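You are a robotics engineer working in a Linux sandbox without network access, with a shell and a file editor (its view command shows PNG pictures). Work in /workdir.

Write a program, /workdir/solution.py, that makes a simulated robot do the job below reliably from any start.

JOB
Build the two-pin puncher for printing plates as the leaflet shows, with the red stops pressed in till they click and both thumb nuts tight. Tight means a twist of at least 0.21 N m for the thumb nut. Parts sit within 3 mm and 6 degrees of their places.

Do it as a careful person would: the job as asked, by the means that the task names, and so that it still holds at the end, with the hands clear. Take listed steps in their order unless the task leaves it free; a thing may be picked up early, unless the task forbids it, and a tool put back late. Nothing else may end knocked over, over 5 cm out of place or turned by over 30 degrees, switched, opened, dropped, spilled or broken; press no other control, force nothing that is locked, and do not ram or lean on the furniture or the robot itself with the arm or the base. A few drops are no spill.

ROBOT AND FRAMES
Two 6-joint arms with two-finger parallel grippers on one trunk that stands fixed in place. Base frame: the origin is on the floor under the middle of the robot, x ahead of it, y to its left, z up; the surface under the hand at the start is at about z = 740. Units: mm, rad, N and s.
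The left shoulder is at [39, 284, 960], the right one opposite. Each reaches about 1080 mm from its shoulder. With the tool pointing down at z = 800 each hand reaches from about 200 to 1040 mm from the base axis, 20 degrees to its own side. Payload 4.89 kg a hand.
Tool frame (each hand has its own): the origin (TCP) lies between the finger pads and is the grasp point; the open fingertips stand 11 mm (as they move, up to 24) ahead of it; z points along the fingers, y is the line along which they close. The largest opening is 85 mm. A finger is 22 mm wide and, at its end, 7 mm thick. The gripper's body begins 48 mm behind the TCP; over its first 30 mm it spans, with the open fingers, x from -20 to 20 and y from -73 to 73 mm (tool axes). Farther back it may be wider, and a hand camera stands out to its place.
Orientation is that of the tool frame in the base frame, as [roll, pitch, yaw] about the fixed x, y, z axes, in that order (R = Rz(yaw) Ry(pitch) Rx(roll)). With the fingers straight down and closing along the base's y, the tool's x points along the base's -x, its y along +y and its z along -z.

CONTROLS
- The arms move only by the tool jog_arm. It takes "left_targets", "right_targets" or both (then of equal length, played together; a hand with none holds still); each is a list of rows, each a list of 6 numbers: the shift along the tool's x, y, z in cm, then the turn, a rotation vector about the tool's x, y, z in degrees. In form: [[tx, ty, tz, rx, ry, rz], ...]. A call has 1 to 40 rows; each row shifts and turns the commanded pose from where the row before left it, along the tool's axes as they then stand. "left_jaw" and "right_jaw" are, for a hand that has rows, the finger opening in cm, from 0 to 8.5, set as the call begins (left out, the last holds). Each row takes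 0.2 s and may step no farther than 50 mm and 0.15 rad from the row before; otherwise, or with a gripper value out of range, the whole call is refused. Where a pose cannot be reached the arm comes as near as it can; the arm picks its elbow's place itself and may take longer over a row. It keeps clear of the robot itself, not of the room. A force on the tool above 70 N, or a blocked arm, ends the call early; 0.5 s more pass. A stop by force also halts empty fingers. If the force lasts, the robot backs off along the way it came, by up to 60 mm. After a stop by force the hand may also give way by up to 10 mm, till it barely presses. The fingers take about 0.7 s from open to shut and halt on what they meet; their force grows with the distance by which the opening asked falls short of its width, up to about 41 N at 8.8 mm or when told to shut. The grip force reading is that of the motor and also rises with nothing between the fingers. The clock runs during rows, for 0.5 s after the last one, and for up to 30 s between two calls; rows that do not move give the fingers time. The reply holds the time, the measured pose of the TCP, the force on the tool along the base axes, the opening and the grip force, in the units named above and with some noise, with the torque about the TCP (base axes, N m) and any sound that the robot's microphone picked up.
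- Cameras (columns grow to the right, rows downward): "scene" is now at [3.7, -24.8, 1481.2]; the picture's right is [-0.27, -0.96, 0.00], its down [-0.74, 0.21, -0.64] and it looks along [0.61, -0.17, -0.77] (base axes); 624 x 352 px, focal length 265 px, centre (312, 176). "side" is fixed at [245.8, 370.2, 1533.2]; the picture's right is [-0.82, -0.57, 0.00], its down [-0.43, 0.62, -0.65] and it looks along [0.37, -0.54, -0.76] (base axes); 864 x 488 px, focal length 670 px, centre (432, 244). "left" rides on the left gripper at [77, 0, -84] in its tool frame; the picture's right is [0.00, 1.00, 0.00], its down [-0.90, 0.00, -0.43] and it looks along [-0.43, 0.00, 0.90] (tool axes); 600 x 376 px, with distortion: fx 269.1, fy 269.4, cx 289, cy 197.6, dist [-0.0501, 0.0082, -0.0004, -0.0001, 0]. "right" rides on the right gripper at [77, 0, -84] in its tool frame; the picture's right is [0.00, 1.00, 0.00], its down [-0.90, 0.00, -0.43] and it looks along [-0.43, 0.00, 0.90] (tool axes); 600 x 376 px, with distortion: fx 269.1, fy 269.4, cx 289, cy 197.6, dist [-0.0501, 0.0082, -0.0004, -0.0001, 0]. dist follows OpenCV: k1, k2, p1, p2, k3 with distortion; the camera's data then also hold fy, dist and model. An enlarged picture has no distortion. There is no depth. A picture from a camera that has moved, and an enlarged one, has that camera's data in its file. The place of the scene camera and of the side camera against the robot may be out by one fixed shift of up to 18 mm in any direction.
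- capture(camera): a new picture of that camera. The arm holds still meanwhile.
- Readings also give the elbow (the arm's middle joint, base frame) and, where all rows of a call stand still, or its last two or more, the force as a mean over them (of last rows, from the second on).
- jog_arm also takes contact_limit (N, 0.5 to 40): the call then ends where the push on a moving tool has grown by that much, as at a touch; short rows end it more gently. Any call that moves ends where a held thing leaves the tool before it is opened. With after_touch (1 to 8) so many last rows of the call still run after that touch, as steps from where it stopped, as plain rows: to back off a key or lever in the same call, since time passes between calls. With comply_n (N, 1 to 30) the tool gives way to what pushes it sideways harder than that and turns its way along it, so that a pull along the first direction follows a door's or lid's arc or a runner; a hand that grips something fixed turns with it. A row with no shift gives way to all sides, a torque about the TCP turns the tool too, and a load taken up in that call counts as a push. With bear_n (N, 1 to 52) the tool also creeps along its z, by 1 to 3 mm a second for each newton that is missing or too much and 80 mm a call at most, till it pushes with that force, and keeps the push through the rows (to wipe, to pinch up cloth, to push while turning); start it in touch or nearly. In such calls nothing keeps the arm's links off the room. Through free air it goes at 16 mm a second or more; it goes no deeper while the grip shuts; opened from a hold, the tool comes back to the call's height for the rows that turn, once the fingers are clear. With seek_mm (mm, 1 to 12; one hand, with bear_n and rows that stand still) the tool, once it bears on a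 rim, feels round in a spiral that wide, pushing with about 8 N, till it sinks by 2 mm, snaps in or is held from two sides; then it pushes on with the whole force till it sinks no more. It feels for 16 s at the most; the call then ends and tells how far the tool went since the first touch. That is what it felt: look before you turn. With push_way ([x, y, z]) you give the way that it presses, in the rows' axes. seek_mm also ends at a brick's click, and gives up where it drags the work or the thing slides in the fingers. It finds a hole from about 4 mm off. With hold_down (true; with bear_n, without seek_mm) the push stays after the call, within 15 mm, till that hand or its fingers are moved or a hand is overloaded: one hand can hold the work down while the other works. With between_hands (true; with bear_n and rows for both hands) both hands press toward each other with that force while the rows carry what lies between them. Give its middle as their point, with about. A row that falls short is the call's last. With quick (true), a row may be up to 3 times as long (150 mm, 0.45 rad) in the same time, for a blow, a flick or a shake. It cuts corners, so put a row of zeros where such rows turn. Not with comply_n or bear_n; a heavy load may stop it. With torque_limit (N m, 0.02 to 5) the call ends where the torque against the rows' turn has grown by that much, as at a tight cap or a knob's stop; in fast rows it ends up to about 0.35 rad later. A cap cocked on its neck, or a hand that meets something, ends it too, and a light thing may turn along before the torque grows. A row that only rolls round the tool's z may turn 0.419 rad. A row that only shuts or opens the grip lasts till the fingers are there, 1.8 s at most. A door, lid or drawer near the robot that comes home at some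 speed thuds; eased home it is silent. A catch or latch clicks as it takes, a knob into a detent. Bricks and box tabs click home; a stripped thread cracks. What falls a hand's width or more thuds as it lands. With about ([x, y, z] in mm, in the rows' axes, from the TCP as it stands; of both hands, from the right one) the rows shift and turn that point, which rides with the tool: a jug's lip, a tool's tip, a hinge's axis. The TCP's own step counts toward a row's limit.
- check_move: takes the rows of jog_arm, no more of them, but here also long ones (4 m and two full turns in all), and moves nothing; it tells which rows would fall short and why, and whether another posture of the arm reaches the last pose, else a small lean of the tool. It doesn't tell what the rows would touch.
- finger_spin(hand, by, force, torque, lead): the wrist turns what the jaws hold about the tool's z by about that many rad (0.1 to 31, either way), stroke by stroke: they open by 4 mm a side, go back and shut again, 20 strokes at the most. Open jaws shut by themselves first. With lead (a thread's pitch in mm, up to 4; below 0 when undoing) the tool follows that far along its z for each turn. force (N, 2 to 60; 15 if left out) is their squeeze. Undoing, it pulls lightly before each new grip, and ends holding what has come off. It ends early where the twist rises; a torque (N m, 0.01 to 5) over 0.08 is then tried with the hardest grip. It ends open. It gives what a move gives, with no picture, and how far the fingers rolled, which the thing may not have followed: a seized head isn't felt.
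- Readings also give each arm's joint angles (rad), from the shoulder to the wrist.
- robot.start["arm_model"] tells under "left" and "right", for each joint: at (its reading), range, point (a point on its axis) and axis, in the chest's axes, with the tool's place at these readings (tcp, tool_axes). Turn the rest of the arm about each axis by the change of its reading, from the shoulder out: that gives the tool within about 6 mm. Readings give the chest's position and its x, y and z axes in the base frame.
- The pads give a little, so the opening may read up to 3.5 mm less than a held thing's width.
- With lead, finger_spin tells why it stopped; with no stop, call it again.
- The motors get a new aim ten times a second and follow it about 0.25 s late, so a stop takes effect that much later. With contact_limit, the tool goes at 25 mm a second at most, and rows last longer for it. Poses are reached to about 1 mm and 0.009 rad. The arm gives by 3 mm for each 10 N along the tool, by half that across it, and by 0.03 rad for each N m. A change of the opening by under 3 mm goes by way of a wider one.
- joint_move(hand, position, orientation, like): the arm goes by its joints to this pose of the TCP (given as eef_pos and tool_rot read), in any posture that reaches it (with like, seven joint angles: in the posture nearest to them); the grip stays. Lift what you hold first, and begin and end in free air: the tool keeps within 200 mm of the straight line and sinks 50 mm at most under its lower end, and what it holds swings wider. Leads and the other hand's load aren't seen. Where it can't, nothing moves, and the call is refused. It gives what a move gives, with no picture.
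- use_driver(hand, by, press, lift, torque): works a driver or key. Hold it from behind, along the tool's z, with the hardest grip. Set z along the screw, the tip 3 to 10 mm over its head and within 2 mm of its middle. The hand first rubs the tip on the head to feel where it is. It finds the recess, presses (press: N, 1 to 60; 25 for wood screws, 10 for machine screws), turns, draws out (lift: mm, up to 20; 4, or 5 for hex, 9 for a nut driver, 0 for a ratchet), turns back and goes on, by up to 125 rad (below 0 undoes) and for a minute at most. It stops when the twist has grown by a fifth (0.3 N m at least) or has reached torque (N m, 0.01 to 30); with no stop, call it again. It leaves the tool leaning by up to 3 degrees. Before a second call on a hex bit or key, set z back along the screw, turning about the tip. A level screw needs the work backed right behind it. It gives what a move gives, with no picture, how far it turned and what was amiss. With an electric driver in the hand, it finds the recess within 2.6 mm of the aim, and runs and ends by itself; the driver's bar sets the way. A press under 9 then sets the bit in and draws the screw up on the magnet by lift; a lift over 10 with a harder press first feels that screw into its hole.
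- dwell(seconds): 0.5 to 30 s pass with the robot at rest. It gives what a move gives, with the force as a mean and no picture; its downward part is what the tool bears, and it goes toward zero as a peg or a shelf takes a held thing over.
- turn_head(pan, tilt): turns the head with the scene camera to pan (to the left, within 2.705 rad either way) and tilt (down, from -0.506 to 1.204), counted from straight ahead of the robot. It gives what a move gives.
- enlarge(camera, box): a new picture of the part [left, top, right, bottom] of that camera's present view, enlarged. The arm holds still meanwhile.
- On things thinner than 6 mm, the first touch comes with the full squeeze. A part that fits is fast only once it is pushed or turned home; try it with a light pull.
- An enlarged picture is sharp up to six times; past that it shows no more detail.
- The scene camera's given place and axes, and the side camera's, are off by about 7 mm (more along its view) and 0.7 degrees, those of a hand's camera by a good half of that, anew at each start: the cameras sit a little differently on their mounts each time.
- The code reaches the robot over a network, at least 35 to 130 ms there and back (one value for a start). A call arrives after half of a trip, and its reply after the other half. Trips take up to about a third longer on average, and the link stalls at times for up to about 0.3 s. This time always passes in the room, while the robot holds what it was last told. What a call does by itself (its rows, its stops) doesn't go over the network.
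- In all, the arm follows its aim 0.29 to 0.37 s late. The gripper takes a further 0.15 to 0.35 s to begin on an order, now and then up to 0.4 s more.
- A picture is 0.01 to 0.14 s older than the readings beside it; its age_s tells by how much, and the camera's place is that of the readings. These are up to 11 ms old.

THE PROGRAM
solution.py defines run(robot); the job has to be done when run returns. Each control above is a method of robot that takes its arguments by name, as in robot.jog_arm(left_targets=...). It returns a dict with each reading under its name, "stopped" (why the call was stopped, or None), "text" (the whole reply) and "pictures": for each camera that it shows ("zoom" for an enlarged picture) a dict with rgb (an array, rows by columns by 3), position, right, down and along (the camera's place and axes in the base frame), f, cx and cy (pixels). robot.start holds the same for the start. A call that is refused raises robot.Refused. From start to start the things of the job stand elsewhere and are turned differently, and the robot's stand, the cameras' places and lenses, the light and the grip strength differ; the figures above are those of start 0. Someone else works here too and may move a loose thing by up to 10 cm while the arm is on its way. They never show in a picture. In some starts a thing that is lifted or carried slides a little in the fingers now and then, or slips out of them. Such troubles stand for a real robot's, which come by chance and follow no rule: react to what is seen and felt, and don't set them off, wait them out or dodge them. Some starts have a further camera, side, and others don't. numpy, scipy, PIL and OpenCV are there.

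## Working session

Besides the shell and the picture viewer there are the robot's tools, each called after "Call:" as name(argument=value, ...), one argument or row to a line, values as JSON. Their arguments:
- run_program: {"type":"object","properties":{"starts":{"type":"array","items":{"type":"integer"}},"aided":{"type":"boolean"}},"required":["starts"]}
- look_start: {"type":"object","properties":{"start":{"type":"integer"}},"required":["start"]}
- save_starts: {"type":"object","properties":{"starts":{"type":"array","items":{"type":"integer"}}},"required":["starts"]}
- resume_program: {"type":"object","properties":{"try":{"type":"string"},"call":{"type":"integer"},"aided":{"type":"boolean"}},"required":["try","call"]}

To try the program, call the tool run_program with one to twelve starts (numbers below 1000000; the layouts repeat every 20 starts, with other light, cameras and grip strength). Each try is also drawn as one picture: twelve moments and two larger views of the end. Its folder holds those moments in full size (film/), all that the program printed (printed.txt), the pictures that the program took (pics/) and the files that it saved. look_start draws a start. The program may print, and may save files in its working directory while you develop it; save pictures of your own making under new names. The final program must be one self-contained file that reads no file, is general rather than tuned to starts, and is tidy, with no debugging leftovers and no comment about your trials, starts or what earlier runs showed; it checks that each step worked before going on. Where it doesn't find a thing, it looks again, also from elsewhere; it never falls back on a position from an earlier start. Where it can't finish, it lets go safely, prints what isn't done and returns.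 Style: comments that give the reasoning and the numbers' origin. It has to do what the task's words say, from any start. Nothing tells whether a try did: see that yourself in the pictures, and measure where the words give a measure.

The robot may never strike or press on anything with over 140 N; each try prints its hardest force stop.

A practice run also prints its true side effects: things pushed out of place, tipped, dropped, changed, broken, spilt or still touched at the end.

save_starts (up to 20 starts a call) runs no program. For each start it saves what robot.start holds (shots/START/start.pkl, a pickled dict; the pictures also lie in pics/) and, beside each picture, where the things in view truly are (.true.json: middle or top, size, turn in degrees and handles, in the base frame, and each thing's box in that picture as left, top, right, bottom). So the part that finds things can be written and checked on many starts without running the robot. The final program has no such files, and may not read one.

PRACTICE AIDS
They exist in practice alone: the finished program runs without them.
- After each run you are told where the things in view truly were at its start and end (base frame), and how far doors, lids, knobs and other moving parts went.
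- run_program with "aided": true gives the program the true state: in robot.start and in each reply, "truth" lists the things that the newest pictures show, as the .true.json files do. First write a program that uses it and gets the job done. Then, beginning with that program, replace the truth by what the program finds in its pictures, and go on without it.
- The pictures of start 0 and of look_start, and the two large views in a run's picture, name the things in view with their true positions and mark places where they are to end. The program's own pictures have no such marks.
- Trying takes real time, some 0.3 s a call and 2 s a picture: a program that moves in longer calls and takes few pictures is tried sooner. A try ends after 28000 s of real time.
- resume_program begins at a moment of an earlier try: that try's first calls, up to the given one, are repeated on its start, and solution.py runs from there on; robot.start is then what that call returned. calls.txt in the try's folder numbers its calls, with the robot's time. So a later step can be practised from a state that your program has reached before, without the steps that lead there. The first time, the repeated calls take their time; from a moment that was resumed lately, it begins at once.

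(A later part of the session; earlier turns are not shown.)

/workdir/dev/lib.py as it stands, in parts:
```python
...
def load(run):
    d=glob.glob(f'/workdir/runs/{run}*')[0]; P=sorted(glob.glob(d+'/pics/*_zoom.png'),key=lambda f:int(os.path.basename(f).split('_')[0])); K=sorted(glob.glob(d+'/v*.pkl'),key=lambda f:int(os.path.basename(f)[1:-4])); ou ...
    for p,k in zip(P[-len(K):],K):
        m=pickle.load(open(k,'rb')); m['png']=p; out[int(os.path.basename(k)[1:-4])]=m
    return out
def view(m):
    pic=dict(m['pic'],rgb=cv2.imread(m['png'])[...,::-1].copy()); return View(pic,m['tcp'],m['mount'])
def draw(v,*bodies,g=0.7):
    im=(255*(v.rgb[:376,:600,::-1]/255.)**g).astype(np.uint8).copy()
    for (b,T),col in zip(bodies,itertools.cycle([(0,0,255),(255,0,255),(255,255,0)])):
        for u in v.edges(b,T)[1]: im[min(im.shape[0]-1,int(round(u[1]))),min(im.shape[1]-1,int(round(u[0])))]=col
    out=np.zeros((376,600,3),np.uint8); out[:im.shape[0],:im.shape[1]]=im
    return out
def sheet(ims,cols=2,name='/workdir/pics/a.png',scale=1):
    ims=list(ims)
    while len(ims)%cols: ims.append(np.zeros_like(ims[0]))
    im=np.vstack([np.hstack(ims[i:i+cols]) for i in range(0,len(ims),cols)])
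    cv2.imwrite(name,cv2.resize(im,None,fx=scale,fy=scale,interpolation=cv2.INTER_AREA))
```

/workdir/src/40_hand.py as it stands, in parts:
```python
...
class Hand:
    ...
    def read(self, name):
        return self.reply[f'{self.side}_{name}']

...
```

Call:
run_program(
  starts=[0,1,2],
  aided=true,
)

```text
start 0: the program crashed; ended at 37 s after 16 calls; force stops 0; side effects: pp punch1 is still touched; picture: runs/011_start0/film.png
truly, at the start (base frame, mm): punch base middle [532.0, -128.0, 770.0], turned 15.0 degrees; guide plate middle [767.0, -148.0, 746.0], turned -98.0 degrees; punch die middle [731.0, 43.0, 750.0], turned -180.0 degrees; spacer middle [659.0, 28.0, 747.0], turned -75.0 degrees; die spring middle [726.0, -311.0, 752.0], turned -140.0 degrees; punch pin middle [615.0, 44.0, 766.0], turned -152.0 degrees; punch die middle [628.0, 161.0, 750.0], turned -68.0 degrees; spacer middle [716.0, -2.0, 747.0], turned -149.0 degrees; die spring middle [619.0, -289.0, 752.0], turned -77.0 degrees; punch pin middle [660.0, -20.0, 766.0], turned 144.0 degrees; press bar middle [667.0, -424.0, 760.0], turned -154.0 degrees; back stop middle [794.0, 159.0, 780.0], turned 89.0 degrees; thumb nut middle [641.0, -245.0, 747.0], turned -177.0 degrees; back stop middle [794.0, 119.0, 780.0], turned 89.0 degrees; thumb nut middle [856.0, -395.0, 747.0], turned 153.0 degrees; red roller middle [680.0, 310.0, 767.0], turned 0.0 degrees
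truly, at the end (base frame, mm): punch base middle [532.0, -128.0, 770.0], turned 15.0 degrees; guide plate middle [767.0, -148.0, 746.0], turned -98.0 degrees; punch die middle [731.0, 43.0, 750.0], turned -180.0 degrees; spacer middle [659.0, 28.0, 747.0], turned -75.0 degrees; die spring middle [726.0, -311.0, 752.0], turned -140.0 degrees; punch pin middle [615.0, 44.0, 766.0], turned -152.0 degrees; punch die middle [628.0, 161.0, 750.0], turned -68.0 degrees; spacer middle [716.0, -2.0, 747.0], turned -149.0 degrees; die spring middle [619.0, -289.0, 752.0], turned -77.0 degrees; punch pin middle [660.0, -20.0, 766.0], turned 144.0 degrees; press bar middle [667.0, -424.0, 760.0], turned -154.0 degrees; back stop middle [794.0, 159.0, 780.0], turned 89.0 degrees; thumb nut middle [641.0, -245.0, 747.0], turned -177.0 degrees; back stop middle [794.0, 119.0, 780.0], turned 89.0 degrees; thumb nut middle [856.0, -395.0, 747.0], turned 153.0 degrees; pin block middle [793.0, 99.0, 759.0], turned -91.0 degrees
===== spacer 0
  #1 t4.6 l jog_arm [('left_targets', 19)] -> [ 350.1  619.4 1050.9] w85.2 g0.0 F[-0.1, -0.8, 0.2] M[0.0, 0.01, -0.02]  
  #2 t6.7 r jog_arm [('right_targets', 7)] -> [ 538.1 -127.2  954.3] w85.3 g0.1 F[0.2, 1.1, 0.6] M[-0.01, 0.0, -0.01]  
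  #3 pic
  #4 t10.3 r jog_arm [('right_targets', 14)] -> [468.1 -89.1 928.4] w85.3 g0.3 F[0.0, -0.5, -0.5] M[-0.01, -0.03, -0.02]  
  #5 pic
  #6 t14.6 r jog_arm [('right_targets', 17)] -> [ 415.7 -102.3  928.6] w85.3 g0.1 F[-0.2, 0.7, -0.2] M[0.01, -0.01, 0.0]  
  #7 pic
  #8 t17.8 r jog_arm [('right_targets', 12)] -> [ 582.3 -143.9  931.8] w85.3 g0.0 F[0.0, 0.5, 0.3] M[0.03, -0.05, 0.0]  
  #9 pic
  #10 t20.1 r jog_arm [('right_targets', 7)] -> [ 474.7 -111.2  984.3] w85.3 g0.1 F[0.9, 0.3, 0.3] M[0.0, 0.01, 0.01]  
  #11 pic
CAL right [ 531.91 -127.82  739.62] 0.2534955718378601 [0.27 0.17 0.19 0.18 0.23] [2.46 3.77 0.99] [ 2.73 -0.2  -0.28]
  #12 t31.6 r jog_arm [('right_targets', 15), ('right_jaw', 3.5)] -> [658.   28.2 870. ] w35.6 g0.1 F[-0.1, 0.6, -0.5] M[-0.03, 0.01, 0.01]  
  #13 t33.3 r jog_arm [('right_targets', 5)] -> [660.2  28.4 799.8] w35.6 g0.0 F[0.1, 0.7, 0.0] M[-0.03, 0.0, 0.0]  
  #14 pic
FIT spacer [658.87  28.47 740.  ] 0.8922413793103449
  #15 t35.0 r jog_arm [('right_targets', 4)] -> [658.2  27.8 787.1] w35.6 g0.0 F[-0.3, -1.5, -0.1] M[0.03, 0.01, -0.01]  
  #16 t37.1 r jog_arm [('right_targets', 7), ('contact_limit', 5)] -> [658.8  28.8 769.4] w35.6 g0.3 F[0.5, 0.1, 1.1] M[-0.08, 0.01, 0.0] {'stopped in row 7 (right hand)': "the force on the tool changed by as much as was asked; the commanded pose now lies on the row's line, as far along as the tool got"} ["stopped in row 7 (right hand): the force on the tool changed by as much as was asked; the commanded pose now lies on the row's line, as far along as t"]
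Traceback (most recent call last):
  File "solution.py", line 665, in run
    L,ref=pick(h,kind,T,yaw)
          ~~~~^^^^^^^^^^^^^^
  File "solution.py", line 616, in pick
    if h.feel(G,5,4): raise Trouble('touch')
                      ^^^^^^^^^^^^^^^^^^^^^^
<run_path>.Trouble: touch

start 1: the program ran to its end; ended at 718 s after 234 calls; force stops 0; side effects: none; picture: runs/011_start1/film.png
truly, at the start (base frame, mm): punch base middle [520.0, -67.0, 770.0], turned 24.0 degrees; guide plate middle [782.0, -83.0, 746.0], turned -79.0 degrees; punch die middle [597.0, 78.0, 750.0], turned -21.0 degrees; spacer middle [687.0, -165.0, 747.0], turned 38.0 degrees; die spring middle [641.0, -293.0, 752.0], turned -179.0 degrees; punch pin middle [688.0, 17.0, 766.0], turned -65.0 degrees; punch die middle [473.0, 217.0, 750.0], turned -68.0 degrees; spacer middle [502.0, 83.0, 747.0], turned -126.0 degrees; die spring middle [799.0, -419.0, 752.0], turned -59.0 degrees; punch pin middle [771.0, 112.0, 766.0], turned -94.0 degrees; press bar middle [749.0, -401.0, 760.0], turned -90.0 degrees; back stop middle [678.0, 281.0, 780.0], turned 122.0 degrees; thumb nut middle [517.0, -261.0, 747.0], turned -139.0 degrees; back stop middle [700.0, 247.0, 780.0], turned 122.0 degrees; thumb nut middle [467.0, -384.0, 747.0], turned -53.0 degrees; pin block middle [710.0, 230.0, 759.0], turned -58.0 degrees
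truly, at the end (base frame, mm): punch base middle [520.0, -67.0, 770.0], turned 24.0 degrees; guide plate middle [520.0, -66.0, 781.0], turned 24.0 degrees; punch die middle [597.0, 78.0, 750.0], turned -21.0 degrees; spacer middle [600.0, -13.0, 768.0], turned 38.0 degrees; die spring middle [572.0, -59.0, 795.0], turned 180.0 degrees; punch pin middle [572.0, -59.0, 802.0], turned -66.0 degrees; punch die middle [473.0, 217.0, 750.0], turned -68.0 degrees; spacer middle [427.0, -90.0, 768.0], turned -107.0 degrees; die spring middle [525.0, -168.0, 748.0], turned 118.0 degrees; punch pin middle [532.0, -165.0, 748.0], turned 118.0 degrees; press bar middle [523.0, -79.0, 826.0], turned -162.0 degrees; back stop middle [678.0, 281.0, 780.0], turned 122.0 degrees; thumb nut middle [600.0, -13.0, 796.0], turned 86.0 degrees; back stop middle [700.0, 247.0, 780.0], turned 122.0 degrees; thumb nut middle [426.0, -90.0, 796.0], turned -157.0 degrees; brown box left lid wing middle [362.0, -645.0, 741.0], turned to 0.0 degrees (shut 90.0, open 0.0)
truly, parts that move: brown box lid flap turns from 90 (shut) to 0 (open) degrees: 0 at the start, 0 to 0 on the way, 0 at the end; brown box right lid wing turns from 90 (shut) to 0 (open) degrees: 0 at the start, 0 to 0 on the way, 0 at the end; brown box left lid wing turns from 90 (shut) to 0 (open) degrees: 0 at the start, 0 to 0 on the way, 0 at the end
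  783.6] w40.1 g44.8 F[-1.3, -0.1, -0.2] M[-0.12, 0.02, -0.04]  
  #221 pic
GRIP bar [-0.18  0.69  0.  ] [ 0.47 -0.11 43.6 ] 0.863849765258216 free [-0.05  0.03 -0.06] [ 0.1  -0.34  0.05] 0.8611764705882353
  #222 t685.5 r jog_arm [('right_targets', 6)] -> [ 749.8 -400.   796.3] w40.1 g44.7 F[-0.3, -0.6, -3.2] M[-0.03, -0.02, 0.0]  
  #223 t687.4 r jog_arm [('right_targets', 6)] -> [ 749.2 -400.9  900.2] w40.1 g44.3 F[-0.8, 0.2, -3.0] M[-0.02, 0.02, 0.0]  
  #224 t690.8 r jog_arm [('right_targets', 13)] -> [524.3 -77.2 913.1] w40.1 g45.1 F[-0.1, 0.1, -3.2] M[-0.02, 0.01, -0.05]  
  #225 pic
INHAND bar [-0.05 -0.    0.09] [ 0.01  0.01 -0.03] 0.8611764705882353
  #226 pic
BASE [519.78 -66.53 741.13] 0.41579761376131147 0.7280436099333737
  #227 t693.3 r jog_arm [('right_targets', 4)] -> [524.4 -78.4 878.4] w40.1 g45.0 F[0.7, 0.2, -4.0] M[0.0, -0.01, 0.01]  
  #228 t695.2 r jog_arm [('right_targets', 10), ('contact_limit', 4)] -> [525.7 -78.3 871. ] w40.1 g44.2 F[0.0, 0.5, -2.0] M[0.01, -0.07, 0.01] {'stopped in row 7 (right hand)': "the force on the tool changed by as much as was asked; the commanded pose now lies on the row's line, as far along as the tool got"} ["stopped in row 7 (right hand): the force on the tool changed by as much as was asked; the commanded pose now lies on the row's line, as far along as t"]
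DEPTH feel bar  [ 1.25 -0.09  5.57  1.19  0.05  6.17]
  #229 t707.5 r jog_arm [('right_targets', 5), ('bear_n', 10), ('seek_mm', 3)] -> [523.1 -76.7 856.2] w40.1 g44.6 F[-0.8, 0.3, -1.9] M[0.05, 0.0, 0.01] {'the right tool went since the first touch': [-2.8, 1.7, -14.4], 'stopped in row 5 (right hand)': 'it sank and bears again, or is held from two sides; the commanded pose is now the measured one'} ['stopped in row 5 (right hand): it sank and bears again, or is held from two sides; the commanded pose is now the measured one']
DEPTH seek bar  [  4.56   5.31 -15.97   4.41   2.74  -0.83]
  #230 t709.9 r jog_arm [('right_targets', 6), ('right_jaw', 5.0)] -> [523.  -76.9 856. ] w50.1 g0.7 F[-0.7, -1.0, -1.6] M[-0.01, 0.0, 0.02]  
  #231 t711.6 r jog_arm [('right_targets', 5)] -> [522.9 -76.7 875.5] w49.4 g0.0 F[0.6, 0.3, 0.4] M[0.01, 0.01, 0.0]  
  #232 t713.3 r jog_arm [('right_targets', 5)] -> [521.9 -76.8 945.7] w49.4 g0.1 F[0.2, -0.6, -0.2] M[0.0, 0.01, 0.02]  
  #233 pic
PLACED bar [ 0.05 -1.18 -1.83] 0.28741092636579574
  #234 t718.4 r jog_arm [('right_targets', 20)] -> [ 353.7 -620.7 1050.2] w49.4 g0.2 F[0.4, -1.0, -0.6] M[0.02, -0.01, 0.03]

start 2: the program ran to its end; ended at 712 s after 240 calls; force stops 0; side effects: none; picture: runs/011_start2/film.png
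truly, at the start (base frame, mm): punch base middle [496.0, -40.0, 770.0], turned -137.0 degrees; guide plate middle [670.0, -130.0, 746.0], turned -88.0 degrees; punch die middle [646.0, 224.0, 750.0], turned 121.0 degrees; spacer middle [405.0, 118.0, 747.0], turned 106.0 degrees; die spring middle [541.0, -358.0, 752.0], turned -129.0 degrees; punch pin middle [784.0, 135.0, 766.0], turned -149.0 degrees; punch die middle [645.0, 141.0, 750.0], turned 128.0 degrees; spacer middle [735.0, 4.0, 747.0], turned -126.0 degrees; die spring middle [748.0, -106.0, 752.0], turned 145.0 degrees; punch pin middle [604.0, 143.0, 766.0], turned 39.0 degrees; press bar middle [440.0, -360.0, 760.0], turned 108.0 degrees; back stop middle [712.0, 176.0, 780.0], turned 85.0 degrees; thumb nut middle [585.0, -201.0, 747.0], turned 118.0 degrees; back stop middle [709.0, 136.0, 780.0], turned 85.0 degrees; thumb nut middle [527.0, -196.0, 747.0], turned 31.0 degrees; red roller middle [630.0, 310.0, 767.0], turned 0.0 degrees
truly, at the end (base frame, mm): punch base middle [496.0, -40.0, 770.0], turned -137.0 degrees; guide plate middle [497.0, -41.0, 781.0], turned -137.0 degrees; punch die middle [646.0, 224.0, 750.0], turned 121.0 degrees; spacer middle [438.0, -117.0, 768.0], turned 106.0 degrees; die spring middle [451.0, -65.0, 795.0], turned -131.0 degrees; punch pin middle [450.0, -64.0, 802.0], turned -150.0 degrees; punch die middle [645.0, 141.0, 750.0], turned 128.0 degrees; spacer middle [577.0, 13.0, 768.0], turned -125.0 degrees; die spring middle [524.0, 4.0, 795.0], turned 148.0 degrees; punch pin middle [524.0, 3.0, 802.0], turned 44.0 degrees; press bar middle [486.0, -29.0, 839.0], turned 43.0 degrees; back stop middle [712.0, 176.0, 780.0], turned 85.0 degrees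; thumb nut middle [438.0, -117.0, 796.0], turned -22.0 degrees; back stop middle [709.0, 136.0, 780.0], turned 85.0 degrees; thumb nut middle [577.0, 12.0, 796.0], turned -84.0 degrees; knurled knob middle [553.0, 505.0, 849.0], turned -90.0 degrees
truly, parts that move: brown box lid flap turns from 90 (shut) to 0 (open) degrees: 0 at the start, 0 to 0 on the way, 0 at the end
26 pic
INHAND bar [-0.12  0.04  0.04] [0.02 0.04 0.05] 0.8632075471698113
  #227 pic
BASE [495.16 -39.57 740.24] -2.379425059201849 0.6857876712328768
  #228 t688.1 l jog_arm [('left_targets', 4)] -> [486.7 -29.4 879.6] w40.1 g30.3 F[0.0, 0.3, -4.0] M[-0.01, -0.03, 0.02]  
  #229 t689.6 l jog_arm [('left_targets', 4)] -> [487.3 -31.1 879.5] w40.1 g29.5 F[0.2, 0.6, -4.0] M[0.02, 0.01, 0.02]  
  #230 t691.1 l jog_arm [('left_targets', 4)] -> [486.1 -30.9 878.3] w40.1 g30.3 F[-0.9, 0.0, -3.9] M[0.03, -0.01, 0.03]  
  #231 t692.6 l jog_arm [('left_targets', 4)] -> [486.1 -30.9 878.3] w40.1 g30.3 F[0.1, 0.1, -4.4] M[0.02, 0.02, 0.03]  
  #232 t694.0 l jog_arm [('left_targets', 4)] -> [487.1 -31.3 878.2] w40.1 g29.0 F[0.2, -0.2, -3.1] M[-0.03, -0.01, -0.01]  
  #233 t695.5 l jog_arm [('left_targets', 4)] -> [487.5 -30.1 879.2] w40.1 g29.5 F[-0.8, 0.9, -3.6] M[-0.01, 0.01, 0.01]  
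  #234 t697.4 l jog_arm [('left_targets', 10), ('contact_limit', 4)] -> [487.6 -31.4 873. ] w40.1 g29.9 F[0.0, 0.6, -1.7] M[-0.03, 0.02, -0.02] {'stopped in row 7 (left hand)': "the force on the tool changed by as much as was asked; the commanded pose now lies on the row's line, as far along as the tool got"} ["stopped in row 7 (left hand): the force on the tool changed by as much as was asked; the commanded pose now lies on the row's line, as far along as th"]
DEPTH feel bar  [ 0.59 -0.38  7.06  0.9  -0.71  7.26]
  #235 t700.5 l jog_arm [('left_targets', 5), ('bear_n', 10), ('seek_mm', 3)] -> [489.1 -30.4 866.6] w39.5 g29.6 F[0.3, 0.0, -3.3] M[-0.01, 0.0, -0.02] {'the left tool went since the first touch': [1.1, 1.0, -6.0], 'stopped in row 5 (left hand)': 'it sank and bears again, or is held from two sides; the commanded pose is now the measured one'} ['stopped in row 5 (left hand): it sank and bears again, or is held from two sides; the commanded pose is now the measured one']
DEPTH seek bar  [1.79 0.34 1.12 2.1  0.01 0.4 ]
  #236 t702.8 l jog_arm [('left_targets', 6), ('left_jaw', 5.0)] -> [489.3 -30.5 867. ] w49.7 g0.0 F[-0.2, 0.8, 0.0] M[-0.01, 0.01, 0.01]  
  #237 t704.4 l jog_arm [('left_targets', 5)] -> [489.4 -29.6 886.5] w49.7 g0.1 F[0.3, -0.4, 0.4] M[0.02, -0.04, -0.02]  
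  #238 t706.1 l jog_arm [('left_targets', 5)] -> [490.  -31.3 956.4] w49.7 g0.1 F[0.2, 0.0, -0.1] M[-0.02, 0.02, -0.01]  
  #239 pic
PLACED bar [-0.71 -2.45 -1.98] 0.6131386861313869
  #240 t711.5 l jog_arm [('left_targets', 22)] -> [ 346.5  619.5 1048.2] w49.7 g0.0 F[-1.0, -0.3, 0.8] M[-0.02, 0.0, -0.01]
```

```bash
cd /workdir; cat > dev/log.sh <<'EOF'
#!/bin/sh
sed -e "s/'stopped in row [0-9]* ([a-z ]*)': .the force.*/STOP/" -e "s/'stopped in row [0-9]* ([a-z ]*)': /STOP /" -e "s/jog_arm //; s/('left_targets', /(/; s/('right_targets', /(/" runs/$1*/printed.txt | cut -c1-${2:-170} | grep -v ' pic$'
EOF
chmod +x dev/log.sh; dev/log.sh 011_start1 | grep -v '^  #' | cut -c1-300 | sed -n '1,200p' | grep -v -e '^left' -e '^right' -e '^chest' -e '^head' -e '^t:'
```

```text
===== spacer 0
CAL right [519.85 -66.95 740.42] 0.4157076828493655 [0.26 0.21 0.19 0.22 0.26] [ 2.4  -0.57 -3.49] [ 5.85  4.33 -1.99]
FIT spacer [ 687.46 -164.72  740.  ] 0.8922413793103449
GRIP spacer [ 0.35 -0.07  0.  ] [-0.09  0.1  25.7 ] 0.9525862068965517 free [ 0.36 -0.   -0.5 ] [-0.   -0.04 -0.  ] 0.9482758620689655
INHAND spacer [-0.28 -0.    0.56] [0.   0.38 0.  ] 0.9353448275862069
BASE [520.09 -66.72 740.42] 0.4151305202010261 0.9700499168053245
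DEPTH feel spacer  [-0.49  0.11 -0.42]
PLACED spacer [-0.63  0.52  0.06] 0.7155172413793104
===== spacer 1
FIT spacer [502.15  83.18 740.  ] 0.875
GRIP spacer [-0.03  0.3   0.  ] [-0.02  0.04 27.8 ] 0.896551724137931 free [ 0.38  0.   -0.54] [ 0. -0. -0.] 0.9051724137931034
INHAND spacer [ 0.07  0.   -0.37] [ 0.    0.32 -0.  ] 0.9094827586206896
BASE [519.92 -66.89 740.42] 0.4169812098076136 0.5727969348659003
DEPTH feel spacer  [ 1.1  -0.1  -1.02]
PLACED spacer [ 0.45 -0.05 -0.02] 0.6982758620689655
===== plate 0
FIT plate [781.77 -82.82 740.  ] 0.9728260869565217
GRIP plate [ 0.19 -0.04  0.  ] [-0.46  0.21 22.5 ] 0.9407216494845361 free [-0.15 -0.   -0.73] [-1.73  0.04 -0.01] 0.904639175257732
INHAND plate [ 0.3  -0.1   0.35] [1.34 0.03 0.02] 0.9201030927835051
BASE [519.92 -66.89 740.42] 0.4169812098076136 0.0
DEPTH feel plate  [ 1.12  0.61 25.76  1.26  0.3  25.57]
DEPTH seek plate  [ 0.54 -0.17  0.14  0.44  0.07 -0.62]
PLACED plate [-0.26 -0.25 -0.59] 0.9384057971014492
===== nut 0
FIT nut [ 517.3  -260.58  740.  ] 0.9122807017543859
GRIP nut [ 0.27 -0.18  0.  ] [-0.32  0.03 28.5 ] 0.9473684210526315 free [ 0.02 -0.   -0.09] [-0.   -0.25 -0.  ] 0.9517543859649122
INHAND nut [-0.45  0.    0.64] [-0.   -0.04  0.  ] 0.9429824561403509
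BASE [519.93 -66.6  740.42] 0.4143211401799566 0.9164086687306502
DEPTH feel nut  [ 0.31  0.65 10.78]
DEPTH spin nut  [-0.58 -1.    7.08]
fingers rolled: 17.977
strokes: 7
DEPTH spin nut  [-0.21 -0.47  3.18]
fingers rolled: 15.708
strokes: 6
PLACED nut [-0.12 -0.14  0.72] 0.8464912280701754
===== nut 1
FIT nut [ 467.07 -383.49  740.  ] 0.933920704845815
GRIP nut [0.29 0.29 0.  ] [-0.06 -0.1  27.7 ] 0.9383259911894273 free [ 0.18  0.02 -0.28] [-0.   -0.12  0.  ] 0.9515418502202643
INHAND nut [-0.72  0.01  0.69] [ 0.   -0.27 -0.  ] 0.933920704845815
BASE [519.85 -66.75 740.42] 0.4164197773508278 0.6284622731614136
DEPTH feel nut  [-0.44 -0.04 11.18]
DEPTH spin nut  [ 0.43 -0.04  9.28]
fingers rolled: 17.802
strokes: 7
DEPTH spin nut  [ 0.07 -0.39  6.48]
fingers rolled: 15.708
strokes: 6
PLACED nut [-0.02 -0.49  0.56] 0.8722466960352423
===== spring 0
FIT spring [ 641.06 -293.25  740.  ] 0.925764192139738
GRIP spring [0.21 0.34 0.  ] [ 0.49  0.08 30.9 ] 0.9004329004329005 free [-0.04 -0.02  0.18] [-0.    0.25 -0.  ] 0.8917748917748918
INHAND spring [-0.4  -0.03  0.43] [-0.   -0.22  0.  ] 0.9090909090909091
BASE [520.39 -66.68 740.42] 0.41520620361331734 0.9541420118343196
DEPTH feel spring  [-1.02  0.16 -1.22]
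PLACED spring [-0.41 -1.31 -3.75] 0.9426229508196722
===== spring 1
FIT spring [ 799.17 -419.4   740.  ] 0.9608695652173913
GRIP spring [ 0.48 -0.54  0.  ] [-0.14  0.01 30.9 ] 0.935064935064935 free [-0.11  0.    0.25] [-0.    0.17  0.  ] 0.9307359307359307
INHAND spring [-0.02  0.11  2.53] [0.   0.02 0.  ] 0.8961038961038961
BASE [519.89 -67.09 740.42] 0.4161264725516006 0.7251063829787234
DEPTH feel spring  [0.7  0.17 1.28]
PLACED spring [ 1.53 -1.38 -4.03] 0.9262295081967213
===== pin 0
FIT pin [687.92  16.64 740.  ] 0.7731481481481481
GRIP pin [0.23 0.46 0.  ] [ 0.43  0.3  56.9 ] 0.7818181818181819 free [ 0.2  -0.03  1.28] [-0.    1.43 -0.  ] 0.8318181818181818
INHAND pin [-0.63 -0.03  0.48] [ 0.   -0.36  0.  ] 0.759090909090909
BASE [520.43 -66.38 740.42] 0.41534473950349715 0.8855780691299165
DEPTH feel pin  [-0.08 -0.22 -1.91]
PLACED pin [ 0.47 -3.36 -4.31] 0.6976744186046512
===== pin 1
CAL left [520.11 -66.92 741.13] 0.42031472833483385 [0.41 0.35 0.4  0.34 0.36] [2.21 3.28 3.43] [ 0.04 -4.61 -1.59]
FIT pin [771.73 112.39 740.  ] 0.8433179723502304
GRIP pin [ 0.24 -0.01  0.  ] [-0.75  0.31 55.8 ] 0.8433179723502304 free [ 0.33  0.   -0.05] [ 0.    0.41 -0.  ] 0.8755760368663594
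INHAND pin [-0.36 -0.04  0.72] [-0.    0.23  0.  ] 0.8812785388127854
BASE [519.72 -67.17 741.13] 0.41714658597457815 0.7207792207792207
DEPTH feel pin  [-1.03 -1.05 28.37]
DEPTH seek pin  [ 1.58 -1.22  3.77]
PLACED pin [-2.22  0.48 -1.14] 0.21978021978021978
===== bar 0
FIT bar [ 749.52 -400.71  740.  ] 0.9192399049881235
GRIP bar [-0.18  0.69  0.  ] [ 0.47 -0.11 43.6 ] 0.863849765258216 free [-0.05  0.03 -0.06] [ 0.1  -0.34  0.05] 0.8611764705882353
INHAND bar [-0.05 -0.    0.09] [ 0.01  0.01 -0.03] 0.8611764705882353
BASE [519.78 -66.53 741.13] 0.41579761376131147 0.7280436099333737
DEPTH feel bar  [ 1.25 -0.09  5.57  1.19  0.05  6.17]
DEPTH seek bar  [  4.56   5.31 -15.97   4.41   2.74  -0.83]
PLACED bar [ 0.05 -1.18 -1.83] 0.28741092636579574
```

View /workdir/runs/011_start2/film.png

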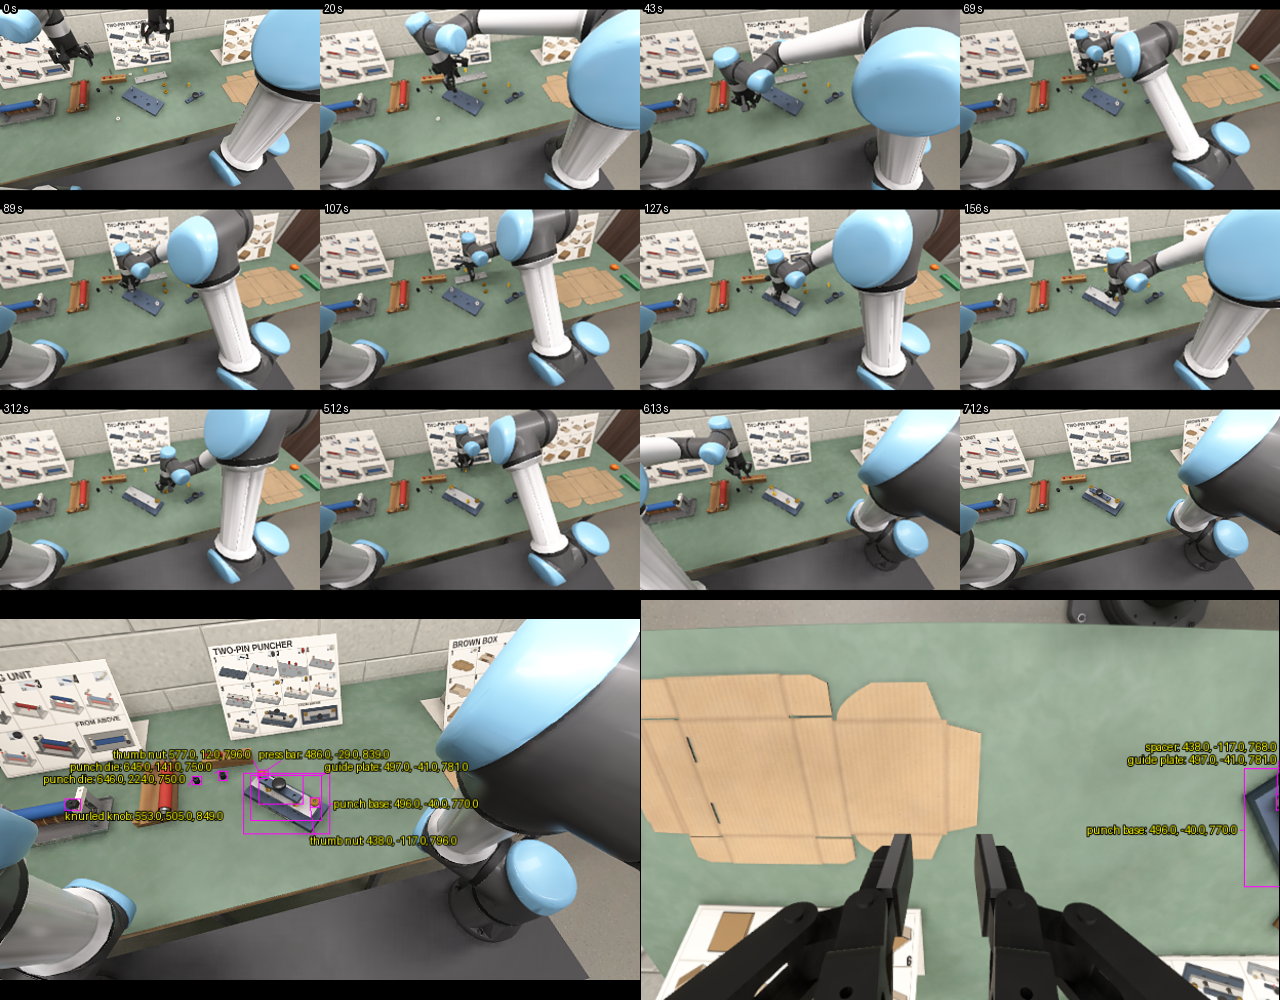

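```bash
cd /workdir && dev/log.sh 011_start1 260 | grep -v -e '^left' -e '^right' -e '^chest' -e '^head' -e '^t:' | sed -n '/===== nut 0/,/===== nut 1/p' | tail -22; grep finger_spin runs/011_start[12]/printed.txt | cut -c1-330; dev/log.sh 011_start1 230 | sed -n '/===== spring 1/,/===== pin 0/p' | tail -22;  dev/log.sh 011_start1 230 | sed -n '/===== pin 1/,/===== bar/p' | tail -16
```

```text
GRIP nut [ 0.27 -0.18  0.  ] [-0.32  0.03 28.5 ] 0.9473684210526315 free [ 0.02 -0.   -0.09] [-0.   -0.25 -0.  ] 0.9517543859649122
  #79 t148.6 r [(6)] -> [ 517.1 -260.1  779.7] w27.3 g44.8 F[0.0, -0.1, -0.2] M[-0.01, 0.02, -0.01]  
  #80 t150.7 r [(7)] -> [ 517.5 -259.2  900.8] w27.3 g44.4 F[1.6, 0.6, 0.6] M[0.0, 0.02, -0.01]  
  #81 t153.4 r [(10)] -> [598.5 -14.9 898.8] w27.3 g44.9 F[0.6, -0.1, -0.6] M[0.03, -0.01, 0.03]  
INHAND nut [-0.45  0.    0.64] [-0.   -0.04  0.  ] 0.9429824561403509
BASE [519.93 -66.6  740.42] 0.4143211401799566 0.9164086687306502
  #84 t155.6 r [(5)] -> [599.9 -12.7 833.3] w27.3 g44.9 F[-0.6, 0.1, -1.0] M[-0.02, 0.01, 0.03]  
  #85 t157.5 r [(12), ('contact_limit', 4)] -> [600.1 -12.1 827.7] w27.3 g44.8 F[0.2, -1.5, -1.2] M[-0.02, 0.0, 0.0] {STOP
DEPTH feel nut  [ 0.31  0.65 10.78]
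  #86 t226.1 r finger_spin [('by', 31), ('force', 30), ('torque', 0.3), ('lead', 1.25)] -> [599.6 -13.3 824. ] w40.8 g0.0 F[-0.4, 0.1, -0.9] M[0.0, 0.03, 0.0] {'fingers rolled': 17.977, 'strokes': 7} ['fingers rolled: 17.977', 'strokes: 7']
DEPTH spin nut  [-0.58 -1.    7.08]
fingers rolled: 17.977
strokes: 7
  #87 t293.8 r finger_spin [('by', 31), ('force', 30), ('torque', 0.3), ('lead', 1.25)] -> [599.9 -12.9 820.1] w40.8 g0.0 F[-0.2, -0.4, -0.2] M[0.01, 0.02, -0.04] {'fingers rolled': 15.708, 'strokes': 6} ['fingers rolled: 15.708', 'strokes: 6']
DEPTH spin nut  [-0.21 -0.47  3.18]
fingers rolled: 15.708
strokes: 6
  #88 t295.7 r [(6), ('right_jaw', 3.8)] -> [599.9 -12.9 820.1] w37.6 g0.0 F[0.7, -0.8, -0.5] M[-0.02, 0.0, -0.03]  
  #89 t297.4 r [(5)] -> [600.7 -12.7 840.6] w37.6 g0.0 F[-0.1, 0.3, -0.3] M[-0.02, 0.0, 0.02]  
  #90 t299.2 r [(5)] -> [601.  -12.6 910.7] w37.6 g0.0 F[0.3, -0.2, 0.9] M[-0.01, 0.01, 0.02]  
PLACED nut [-0.12 -0.14  0.72] 0.8464912280701754
===== nut 1
runs/011_start1/printed.txt:  #86 t226.1 r finger_spin [('by', 31), ('force', 30), ('torque', 0.3), ('lead', 1.25)] -> [599.6 -13.3 824. ] w40.8 g0.0 F[-0.4, 0.1, -0.9] M[0.0, 0.03, 0.0] {'fingers rolled': 17.977, 'strokes': 7} ['fingers rolled: 17.977', 'strokes: 7']
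runs/011_start1/printed.txt:  #87 t293.8 r finger_spin [('by', 31), ('force', 30), ('torque', 0.3), ('lead', 1.25)] -> [599.9 -12.9 820.1] w40.8 g0.0 F[-0.2, -0.4, -0.2] M[0.01, 0.02, -0.04] {'fingers rolled': 15.708, 'strokes': 6} ['fingers rolled: 15.708', 'strokes: 6']
runs/011_start1/printed.txt:  #107 t393.5 r finger_spin [('by', 31), ('force', 30), ('torque', 0.3), ('lead', 1.25)] -> [426.2 -89.7 825.4] w41.5 g0.1 F[0.5, -0.2, 1.8] M[0.0, -0.02, 0.03] {'fingers rolled': 17.802, 'strokes': 7} ['fingers rolled: 17.802', 'strokes: 7']
runs/011_start1/printed.txt:  #108 t460.0 r finger_spin [('by', 31), ('force', 30), ('torque', 0.3), ('lead', 1.25)] -> [426.3 -90.2 822.6] w40.7 g0.0 F[-0.5, -0.4, -0.3] M[0.03, 0.01, 0.02] {'fingers rolled': 15.708, 'strokes': 6} ['fingers rolled: 15.708', 'strokes: 6']
runs/011_start2/printed.txt:  #92 t231.7 r finger_spin [('by', 31), ('force', 30), ('torque', 0.3), ('lead', 1.25)] -> [ 438.6 -117.3  821. ] w42.1 g0.1 F[-0.3, -0.2, -0.3] M[-0.01, -0.03, -0.01] {'fingers rolled': 17.977, 'strokes': 7} ['fingers rolled: 17.977', 'strokes: 7']
runs/011_start2/printed.txt:  #93 t296.3 r finger_spin [('by', 31), ('force', 30), ('torque', 0.3), ('lead', 1.25)] -> [ 438.4 -117.8  819.2] w40.9 g0.1 F[-0.2, 0.4, 0.4] M[-0.01, 0.02, -0.02] {'fingers rolled': 15.708, 'strokes': 6} ['fingers rolled: 15.708', 'strokes: 6']
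runs/011_start2/printed.txt:  #114 t396.2 r finger_spin [('by', 31), ('force', 30), ('torque', 0.3), ('lead', 1.25)] -> [577.   12.5 819.2] w40.7 g0.0 F[-1.0, -0.9, -0.2] M[-0.01, 0.0, -0.03] {'fingers rolled': 17.802, 'strokes': 7} ['fingers rolled: 17.802', 'strokes: 7']
runs/011_start2/printed.txt:  #115 t462.1 r finger_spin [('by', 31), ('force', 30), ('torque', 0.3), ('lead', 1.25)] -> [576.9  12.1 816.4] w40.7 g0.0 F[-0.1, 0.5, -0.7] M[0.01, -0.02, 0.0] {'fingers rolled': 15.708, 'strokes': 6} ['fingers rolled: 15.708', 'strokes: 6']
  #138 t510.2 r [(4)] -> [ 798.2 -418.5  795.9] w31.5 g0.0 F[0.3, 0.3, 0.2] M[-0.02, -0.02, 0.01]  
  #139 t512.6 r [(8), ('contact_limit', 5)] -> [ 800.4 -418.9  771.8] w31.5 g0.0 F[0.5, -0.1, -0.3] M[0.03, 0.01, -0.02]  
  #140 t514.1 r [(4)] -> [ 799.4 -420.1  770.9] w31.5 g0.0 F[1.0, -0.1, 0.0] M[-0.02, 0.04, 0.01]  
  #141 t516.6 r [(6), ('right_jaw', 0.0)] -> [ 799.3 -420.   770.9] w17.6 g44.6 F[-0.5, -0.6, 0.5] M[-0.02, 0.0, 0.03]  
GRIP spring [ 0.48 -0.54  0.  ] [-0.14  0.01 30.9 ] 0.935064935064935 free [-0.11  0.    0.25] [-0.    0.17  0.  ] 0.9307359307359307
  #143 t519.0 r [(6)] -> [ 798.5 -419.8  782.7] w17.6 g44.5 F[0.0, -0.3, 0.0] M[0.01, 0.0, 0.05]  
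  #144 t520.9 r [(6)] -> [ 798.2 -419.1  902.2] w17.6 g45.2 F[0.2, 0.3, -0.4] M[0.01, -0.02, -0.01]  
  #145 t524.7 r [(15)] -> [479.3 -99.8 899.5] w16.9 g44.6 F[-0.3, -0.5, 0.0] M[-0.02, -0.02, -0.01]  
INHAND spring [-0.02  0.11  2.53] [0.   0.02 0.  ] 0.8961038961038961
BASE [519.89 -67.09 740.42] 0.4161264725516006 0.7251063829787234
  #148 t527.2 r [(5)] -> [478.3 -95.2 822.1] w16.9 g44.7 F[-0.5, 0.6, -0.3] M[-0.01, 0.0, -0.01]  
  #149 t528.7 r [(4)] -> [479.4 -99.2 823.1] w16.9 g44.7 F[0.9, -1.1, -0.3] M[0.01, 0.0, 0.0]  
  #150 t530.3 r [(4)] -> [478.4 -99.4 823.9] w16.9 g45.0 F[0.3, -0.5, -0.8] M[-0.02, -0.01, -0.02]  
  #151 t531.8 r [(4)] -> [478.3 -99.4 823.9] w16.9 g45.0 F[0.6, -1.0, 0.4] M[0.0, -0.02, 0.03]  
  #152 t533.4 r [(4)] -> [479.2 -98.3 822.9] w16.9 g45.0 F[-0.7, -0.3, -0.3] M[0.02, 0.01, 0.01]  
  #153 t535.1 r [(7), ('contact_limit', 4)] -> [479.2 -98.1 816.6] w16.9 g44.6 F[0.6, 0.5, 1.3] M[0.02, 0.02, -0.02] {STOP
DEPTH feel spring  [0.7  0.17 1.28]
  #154 t537.5 r [(6), ('right_jaw', 2.7600000000000002)] -> [479.3 -97.1 816.7] w27.7 g0.0 F[-0.7, 0.2, -0.4] M[0.0, 0.0, -0.02]  
  #155 t539.2 r [(5)] -> [479.  -97.4 837. ] w27.7 g0.0 F[0.5, 0.7, -0.4] M[-0.01, -0.01, -0.01]  
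  #156 t540.9 r [(5)] -> [479.5 -98.4 905.2] w27.7 g0.0 F[-0.8, -0.5, -0.1] M[0.0, -0.02, 0.01]  
PLACED spring [ 1.53 -1.38 -4.03] 0.9262295081967213
===== pin 0
  #201 t641.7 l [(6)] -> [770.7 110.5 900.5] w16.0 g45.1 F[-0.8, 0.0, 0.0] M[0.0, 0.01, -0.04]  
  #202 t644.8 l [(12)] -> [479.3 -95.  902.1] w16.0 g44.9 F[-0.3, -0.5, 0.3] M[0.0, -0.01, -0.03]  
  #203 t646.4 l [(4)] -> [479.2 -99.1 905. ] w16.0 g44.8 F[-0.1, -0.7, -1.0] M[0.04, -0.01, 0.01]  
INHAND pin [-0.36 -0.04  0.72] [-0.    0.23  0.  ] 0.8812785388127854
BASE [519.72 -67.17 741.13] 0.41714658597457815 0.7207792207792207
  #206 t648.7 l [(4)] -> [479.8 -98.6 869.5] w16.0 g44.6 F[0.2, 0.3, 0.4] M[0.0, -0.03, 0.01]  
  #207 t650.2 l [(4)] -> [477.9 -98.6 868.4] w16.0 g44.6 F[-0.6, 0.1, -0.9] M[0.01, 0.03, -0.03]  
  #208 t652.0 l [(21), ('contact_limit', 4)] -> [477.2 -99.8 862.7] w16.0 g45.0 F[-0.4, -0.3, 0.1] M[0.02, 0.02, 0.0] {STOP
DEPTH feel pin  [-1.03 -1.05 28.37]
  #209 t658.7 l [(5), ('bear_n', 10), ('seek_mm', 3)] -> [ 480.2 -100.3  838.1] w16.0 g44.9 F[0.4, 0.0, 1.8] M[0.01, 0.04, 0.02] {'the left tool went since the first touch': [2.7, -0.6, -24.4], STOP 'it sank and bears again, or is
DEPTH seek pin  [ 1.58 -1.22  3.77]
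  #210 t661.1 l [(6), ('left_jaw', 2.6)] -> [ 480.3 -100.3  838.1] w26.5 g0.2 F[-0.1, 0.7, 0.4] M[0.02, 0.03, -0.02]  
  #211 t662.8 l [(5)] -> [ 481.  -100.3  858.2] w26.5 g0.1 F[-0.3, 0.0, -0.2] M[0.02, -0.01, 0.01]  
  #212 t664.5 l [(5)] -> [ 480.1 -100.2  928.1] w26.5 g0.0 F[0.4, -1.0, 0.8] M[-0.02, 0.0, 0.02]  
PLACED pin [-2.22  0.48 -1.14] 0.21978021978021978
===== bar 0
```

```bash
cd /workdir && dev/log.sh 011_start2 | grep -v '^  #' | cut -c1-200 | grep -e '^DEPTH' -e '^PLACED' -e ^INHAND -e '^BASE' -e ^CAL; cat > dev/t1.py <<'EOF'
exec(open('/workdir/dev/lib.py').read())
M=load('011_start1'); K=sorted(M); print(K)
ks=[k for k in K if k>135]
sheet([draw(view(M[k])) for k in ks],5,scale=0.5)
print(ks)
EOF
python3 dev/t1.py
```

```text
CAL right [495.94 -39.93 740.32] -2.3914747486884598 [0.22 0.17 0.15 0.2  0.24] [2.76 4.95 2.29] [ 0.71 -4.16  1.69]
INHAND spacer [-0.17 -0.    0.4 ] [0.   0.31 0.  ] 0.9267241379310345
BASE [496.33 -40.28 740.32] -2.391921691401413 0.8172169811320755
DEPTH feel spacer  [ 0.74  0.19 -0.52]
PLACED spacer [-0.26  0.24 -0.72] 0.7413793103448276
INHAND spacer [-0.34 -0.05  0.69] [-0.    0.28 -0.  ] 0.978448275862069
BASE [495.74 -39.53 740.32] -2.391036580706373 0.9766536964980544
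DEPTH feel spacer  [ 0.28 -0.   -0.72]
PLACED spacer [ 0.02 -0.18 -0.54] 0.8103448275862069
INHAND plate [-0.12 -0.05  0.06] [ 0.87 -0.03 -0.02] 0.8172323759791122
BASE [495.74 -39.53 740.32] -2.391036580706373 0.0
DEPTH feel plate  [-0.2  -0.2  13.17 -0.02 -0.41 11.84]
DEPTH seek plate  [ 0.35 -1.3   0.28  0.14 -1.09 -1.04]
PLACED plate [ 0.1   0.46 -0.51] 0.9818840579710145
INHAND nut [-0.2   0.01  0.34] [-0.    0.13  0.  ] 0.947136563876652
BASE [496.01 -39.94 740.32] -2.3921487208171808 0.7644084934277048
DEPTH feel nut  [ 0.03 -0.24  7.49]
DEPTH spin nut  [ 0.78 -0.    4.08]
DEPTH spin nut  [ 0.32 -0.1   2.29]
PLACED nut [0.41 0.41 0.54] 0.9691629955947136
INHAND nut [-0.24 -0.03  0.36] [ 0.   -0.09  0.  ] 0.9295154185022027
BASE [495.92 -39.56 740.32] -2.39118841780621 0.9905660377358491
DEPTH feel nut  [ 0.25 -0.04  7.18]
DEPTH spin nut  [ 0.03 -0.44  3.48]
DEPTH spin nut  [-0.22 -0.5   0.69]
PLACED nut [0.25 0.27 0.59] 0.9559471365638766
INHAND spring [-0.07  0.01 -0.07] [ 0.  -0.3 -0. ] 0.9391304347826087
BASE [495.96 -39.83 740.32] -2.391704229319988 0.7035436473638721
DEPTH feel spring  [-0.29 -0.35 -1.22]
PLACED spring [ 0.87 -1.38 -1.02] 0.9291338582677166
INHAND spring [-0.05  0.01 -0.17] [ 0.   -0.36 -0.  ] 0.8782608695652174
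BASE [495.88 -39.99 740.32] -2.3925978316505954 0.7739043824701195
DEPTH feel spring  [-0.23  0.07 -1.12]
PLACED spring [ 0.01 -1.58 -0.78] 0.9224806201550387
CAL left [495.69 -40.06 740.24] -2.388584261755581 [0.4  0.37 0.35 0.44 0.48] [-0.74  1.08  7.45] [-0.54 -4.66  0.76]
INHAND pin [-0.34  0.16 -0.23] [-0.   -0.66 -0.  ] 0.8493150684931506
BASE [495.36 -39.75 740.24] -2.3842929364406396 0.7564766839378239
DEPTH feel pin  [-0.57 -0.11 -1.24]
PLACED pin [-0.61 -0.95 -3.47] 0.782608695652174
INHAND pin [-0.36  0.02  1.04] [-0.    0.56  0.  ] 0.8899082568807339
BASE [495.04 -39.71 740.24] -2.3804614510603312 0.7763679619349723
DEPTH feel pin  [0.81 0.22 4.06]
DEPTH seek pin  [ 1.01 -0.83 -3.54]
PLACED pin [ 0.43 -0.51 -1.08] 0.8023952095808383
INHAND bar [-0.12  0.04  0.04] [0.02 0.04 0.05] 0.8632075471698113
BASE [495.16 -39.57 740.24] -2.379425059201849 0.6857876712328768
DEPTH feel bar  [ 0.59 -0.38  7.06  0.9  -0.71  7.26]
DEPTH seek bar  [1.79 0.34 1.12 2.1  0.01 0.4 ]
PLACED bar [-0.71 -2.45 -1.98] 0.6131386861313869
[3, 5, 7, 9, 11, 14, 18, 22, 23, 31, 34, 39, 43, 44, 51, 54, 58, 62, 63, 71, 74, 78, 82, 83, 91, 94, 98, 102, 103, 112, 115, 120, 124, 125, 134, 137, 142, 146, 147, 157, 160, 166, 170, 171, 180, 183, 185, 187, 189, 191, 194, 199, 204, 205, 213, 217, 221, 225, 226, 233]
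[137, 142, 146, 147, 157, 160, 166, 170, 171, 180, 183, 185, 187, 189, 191, 194, 199, 204, 205, 213, 217, 221, 225, 226, 233]
```

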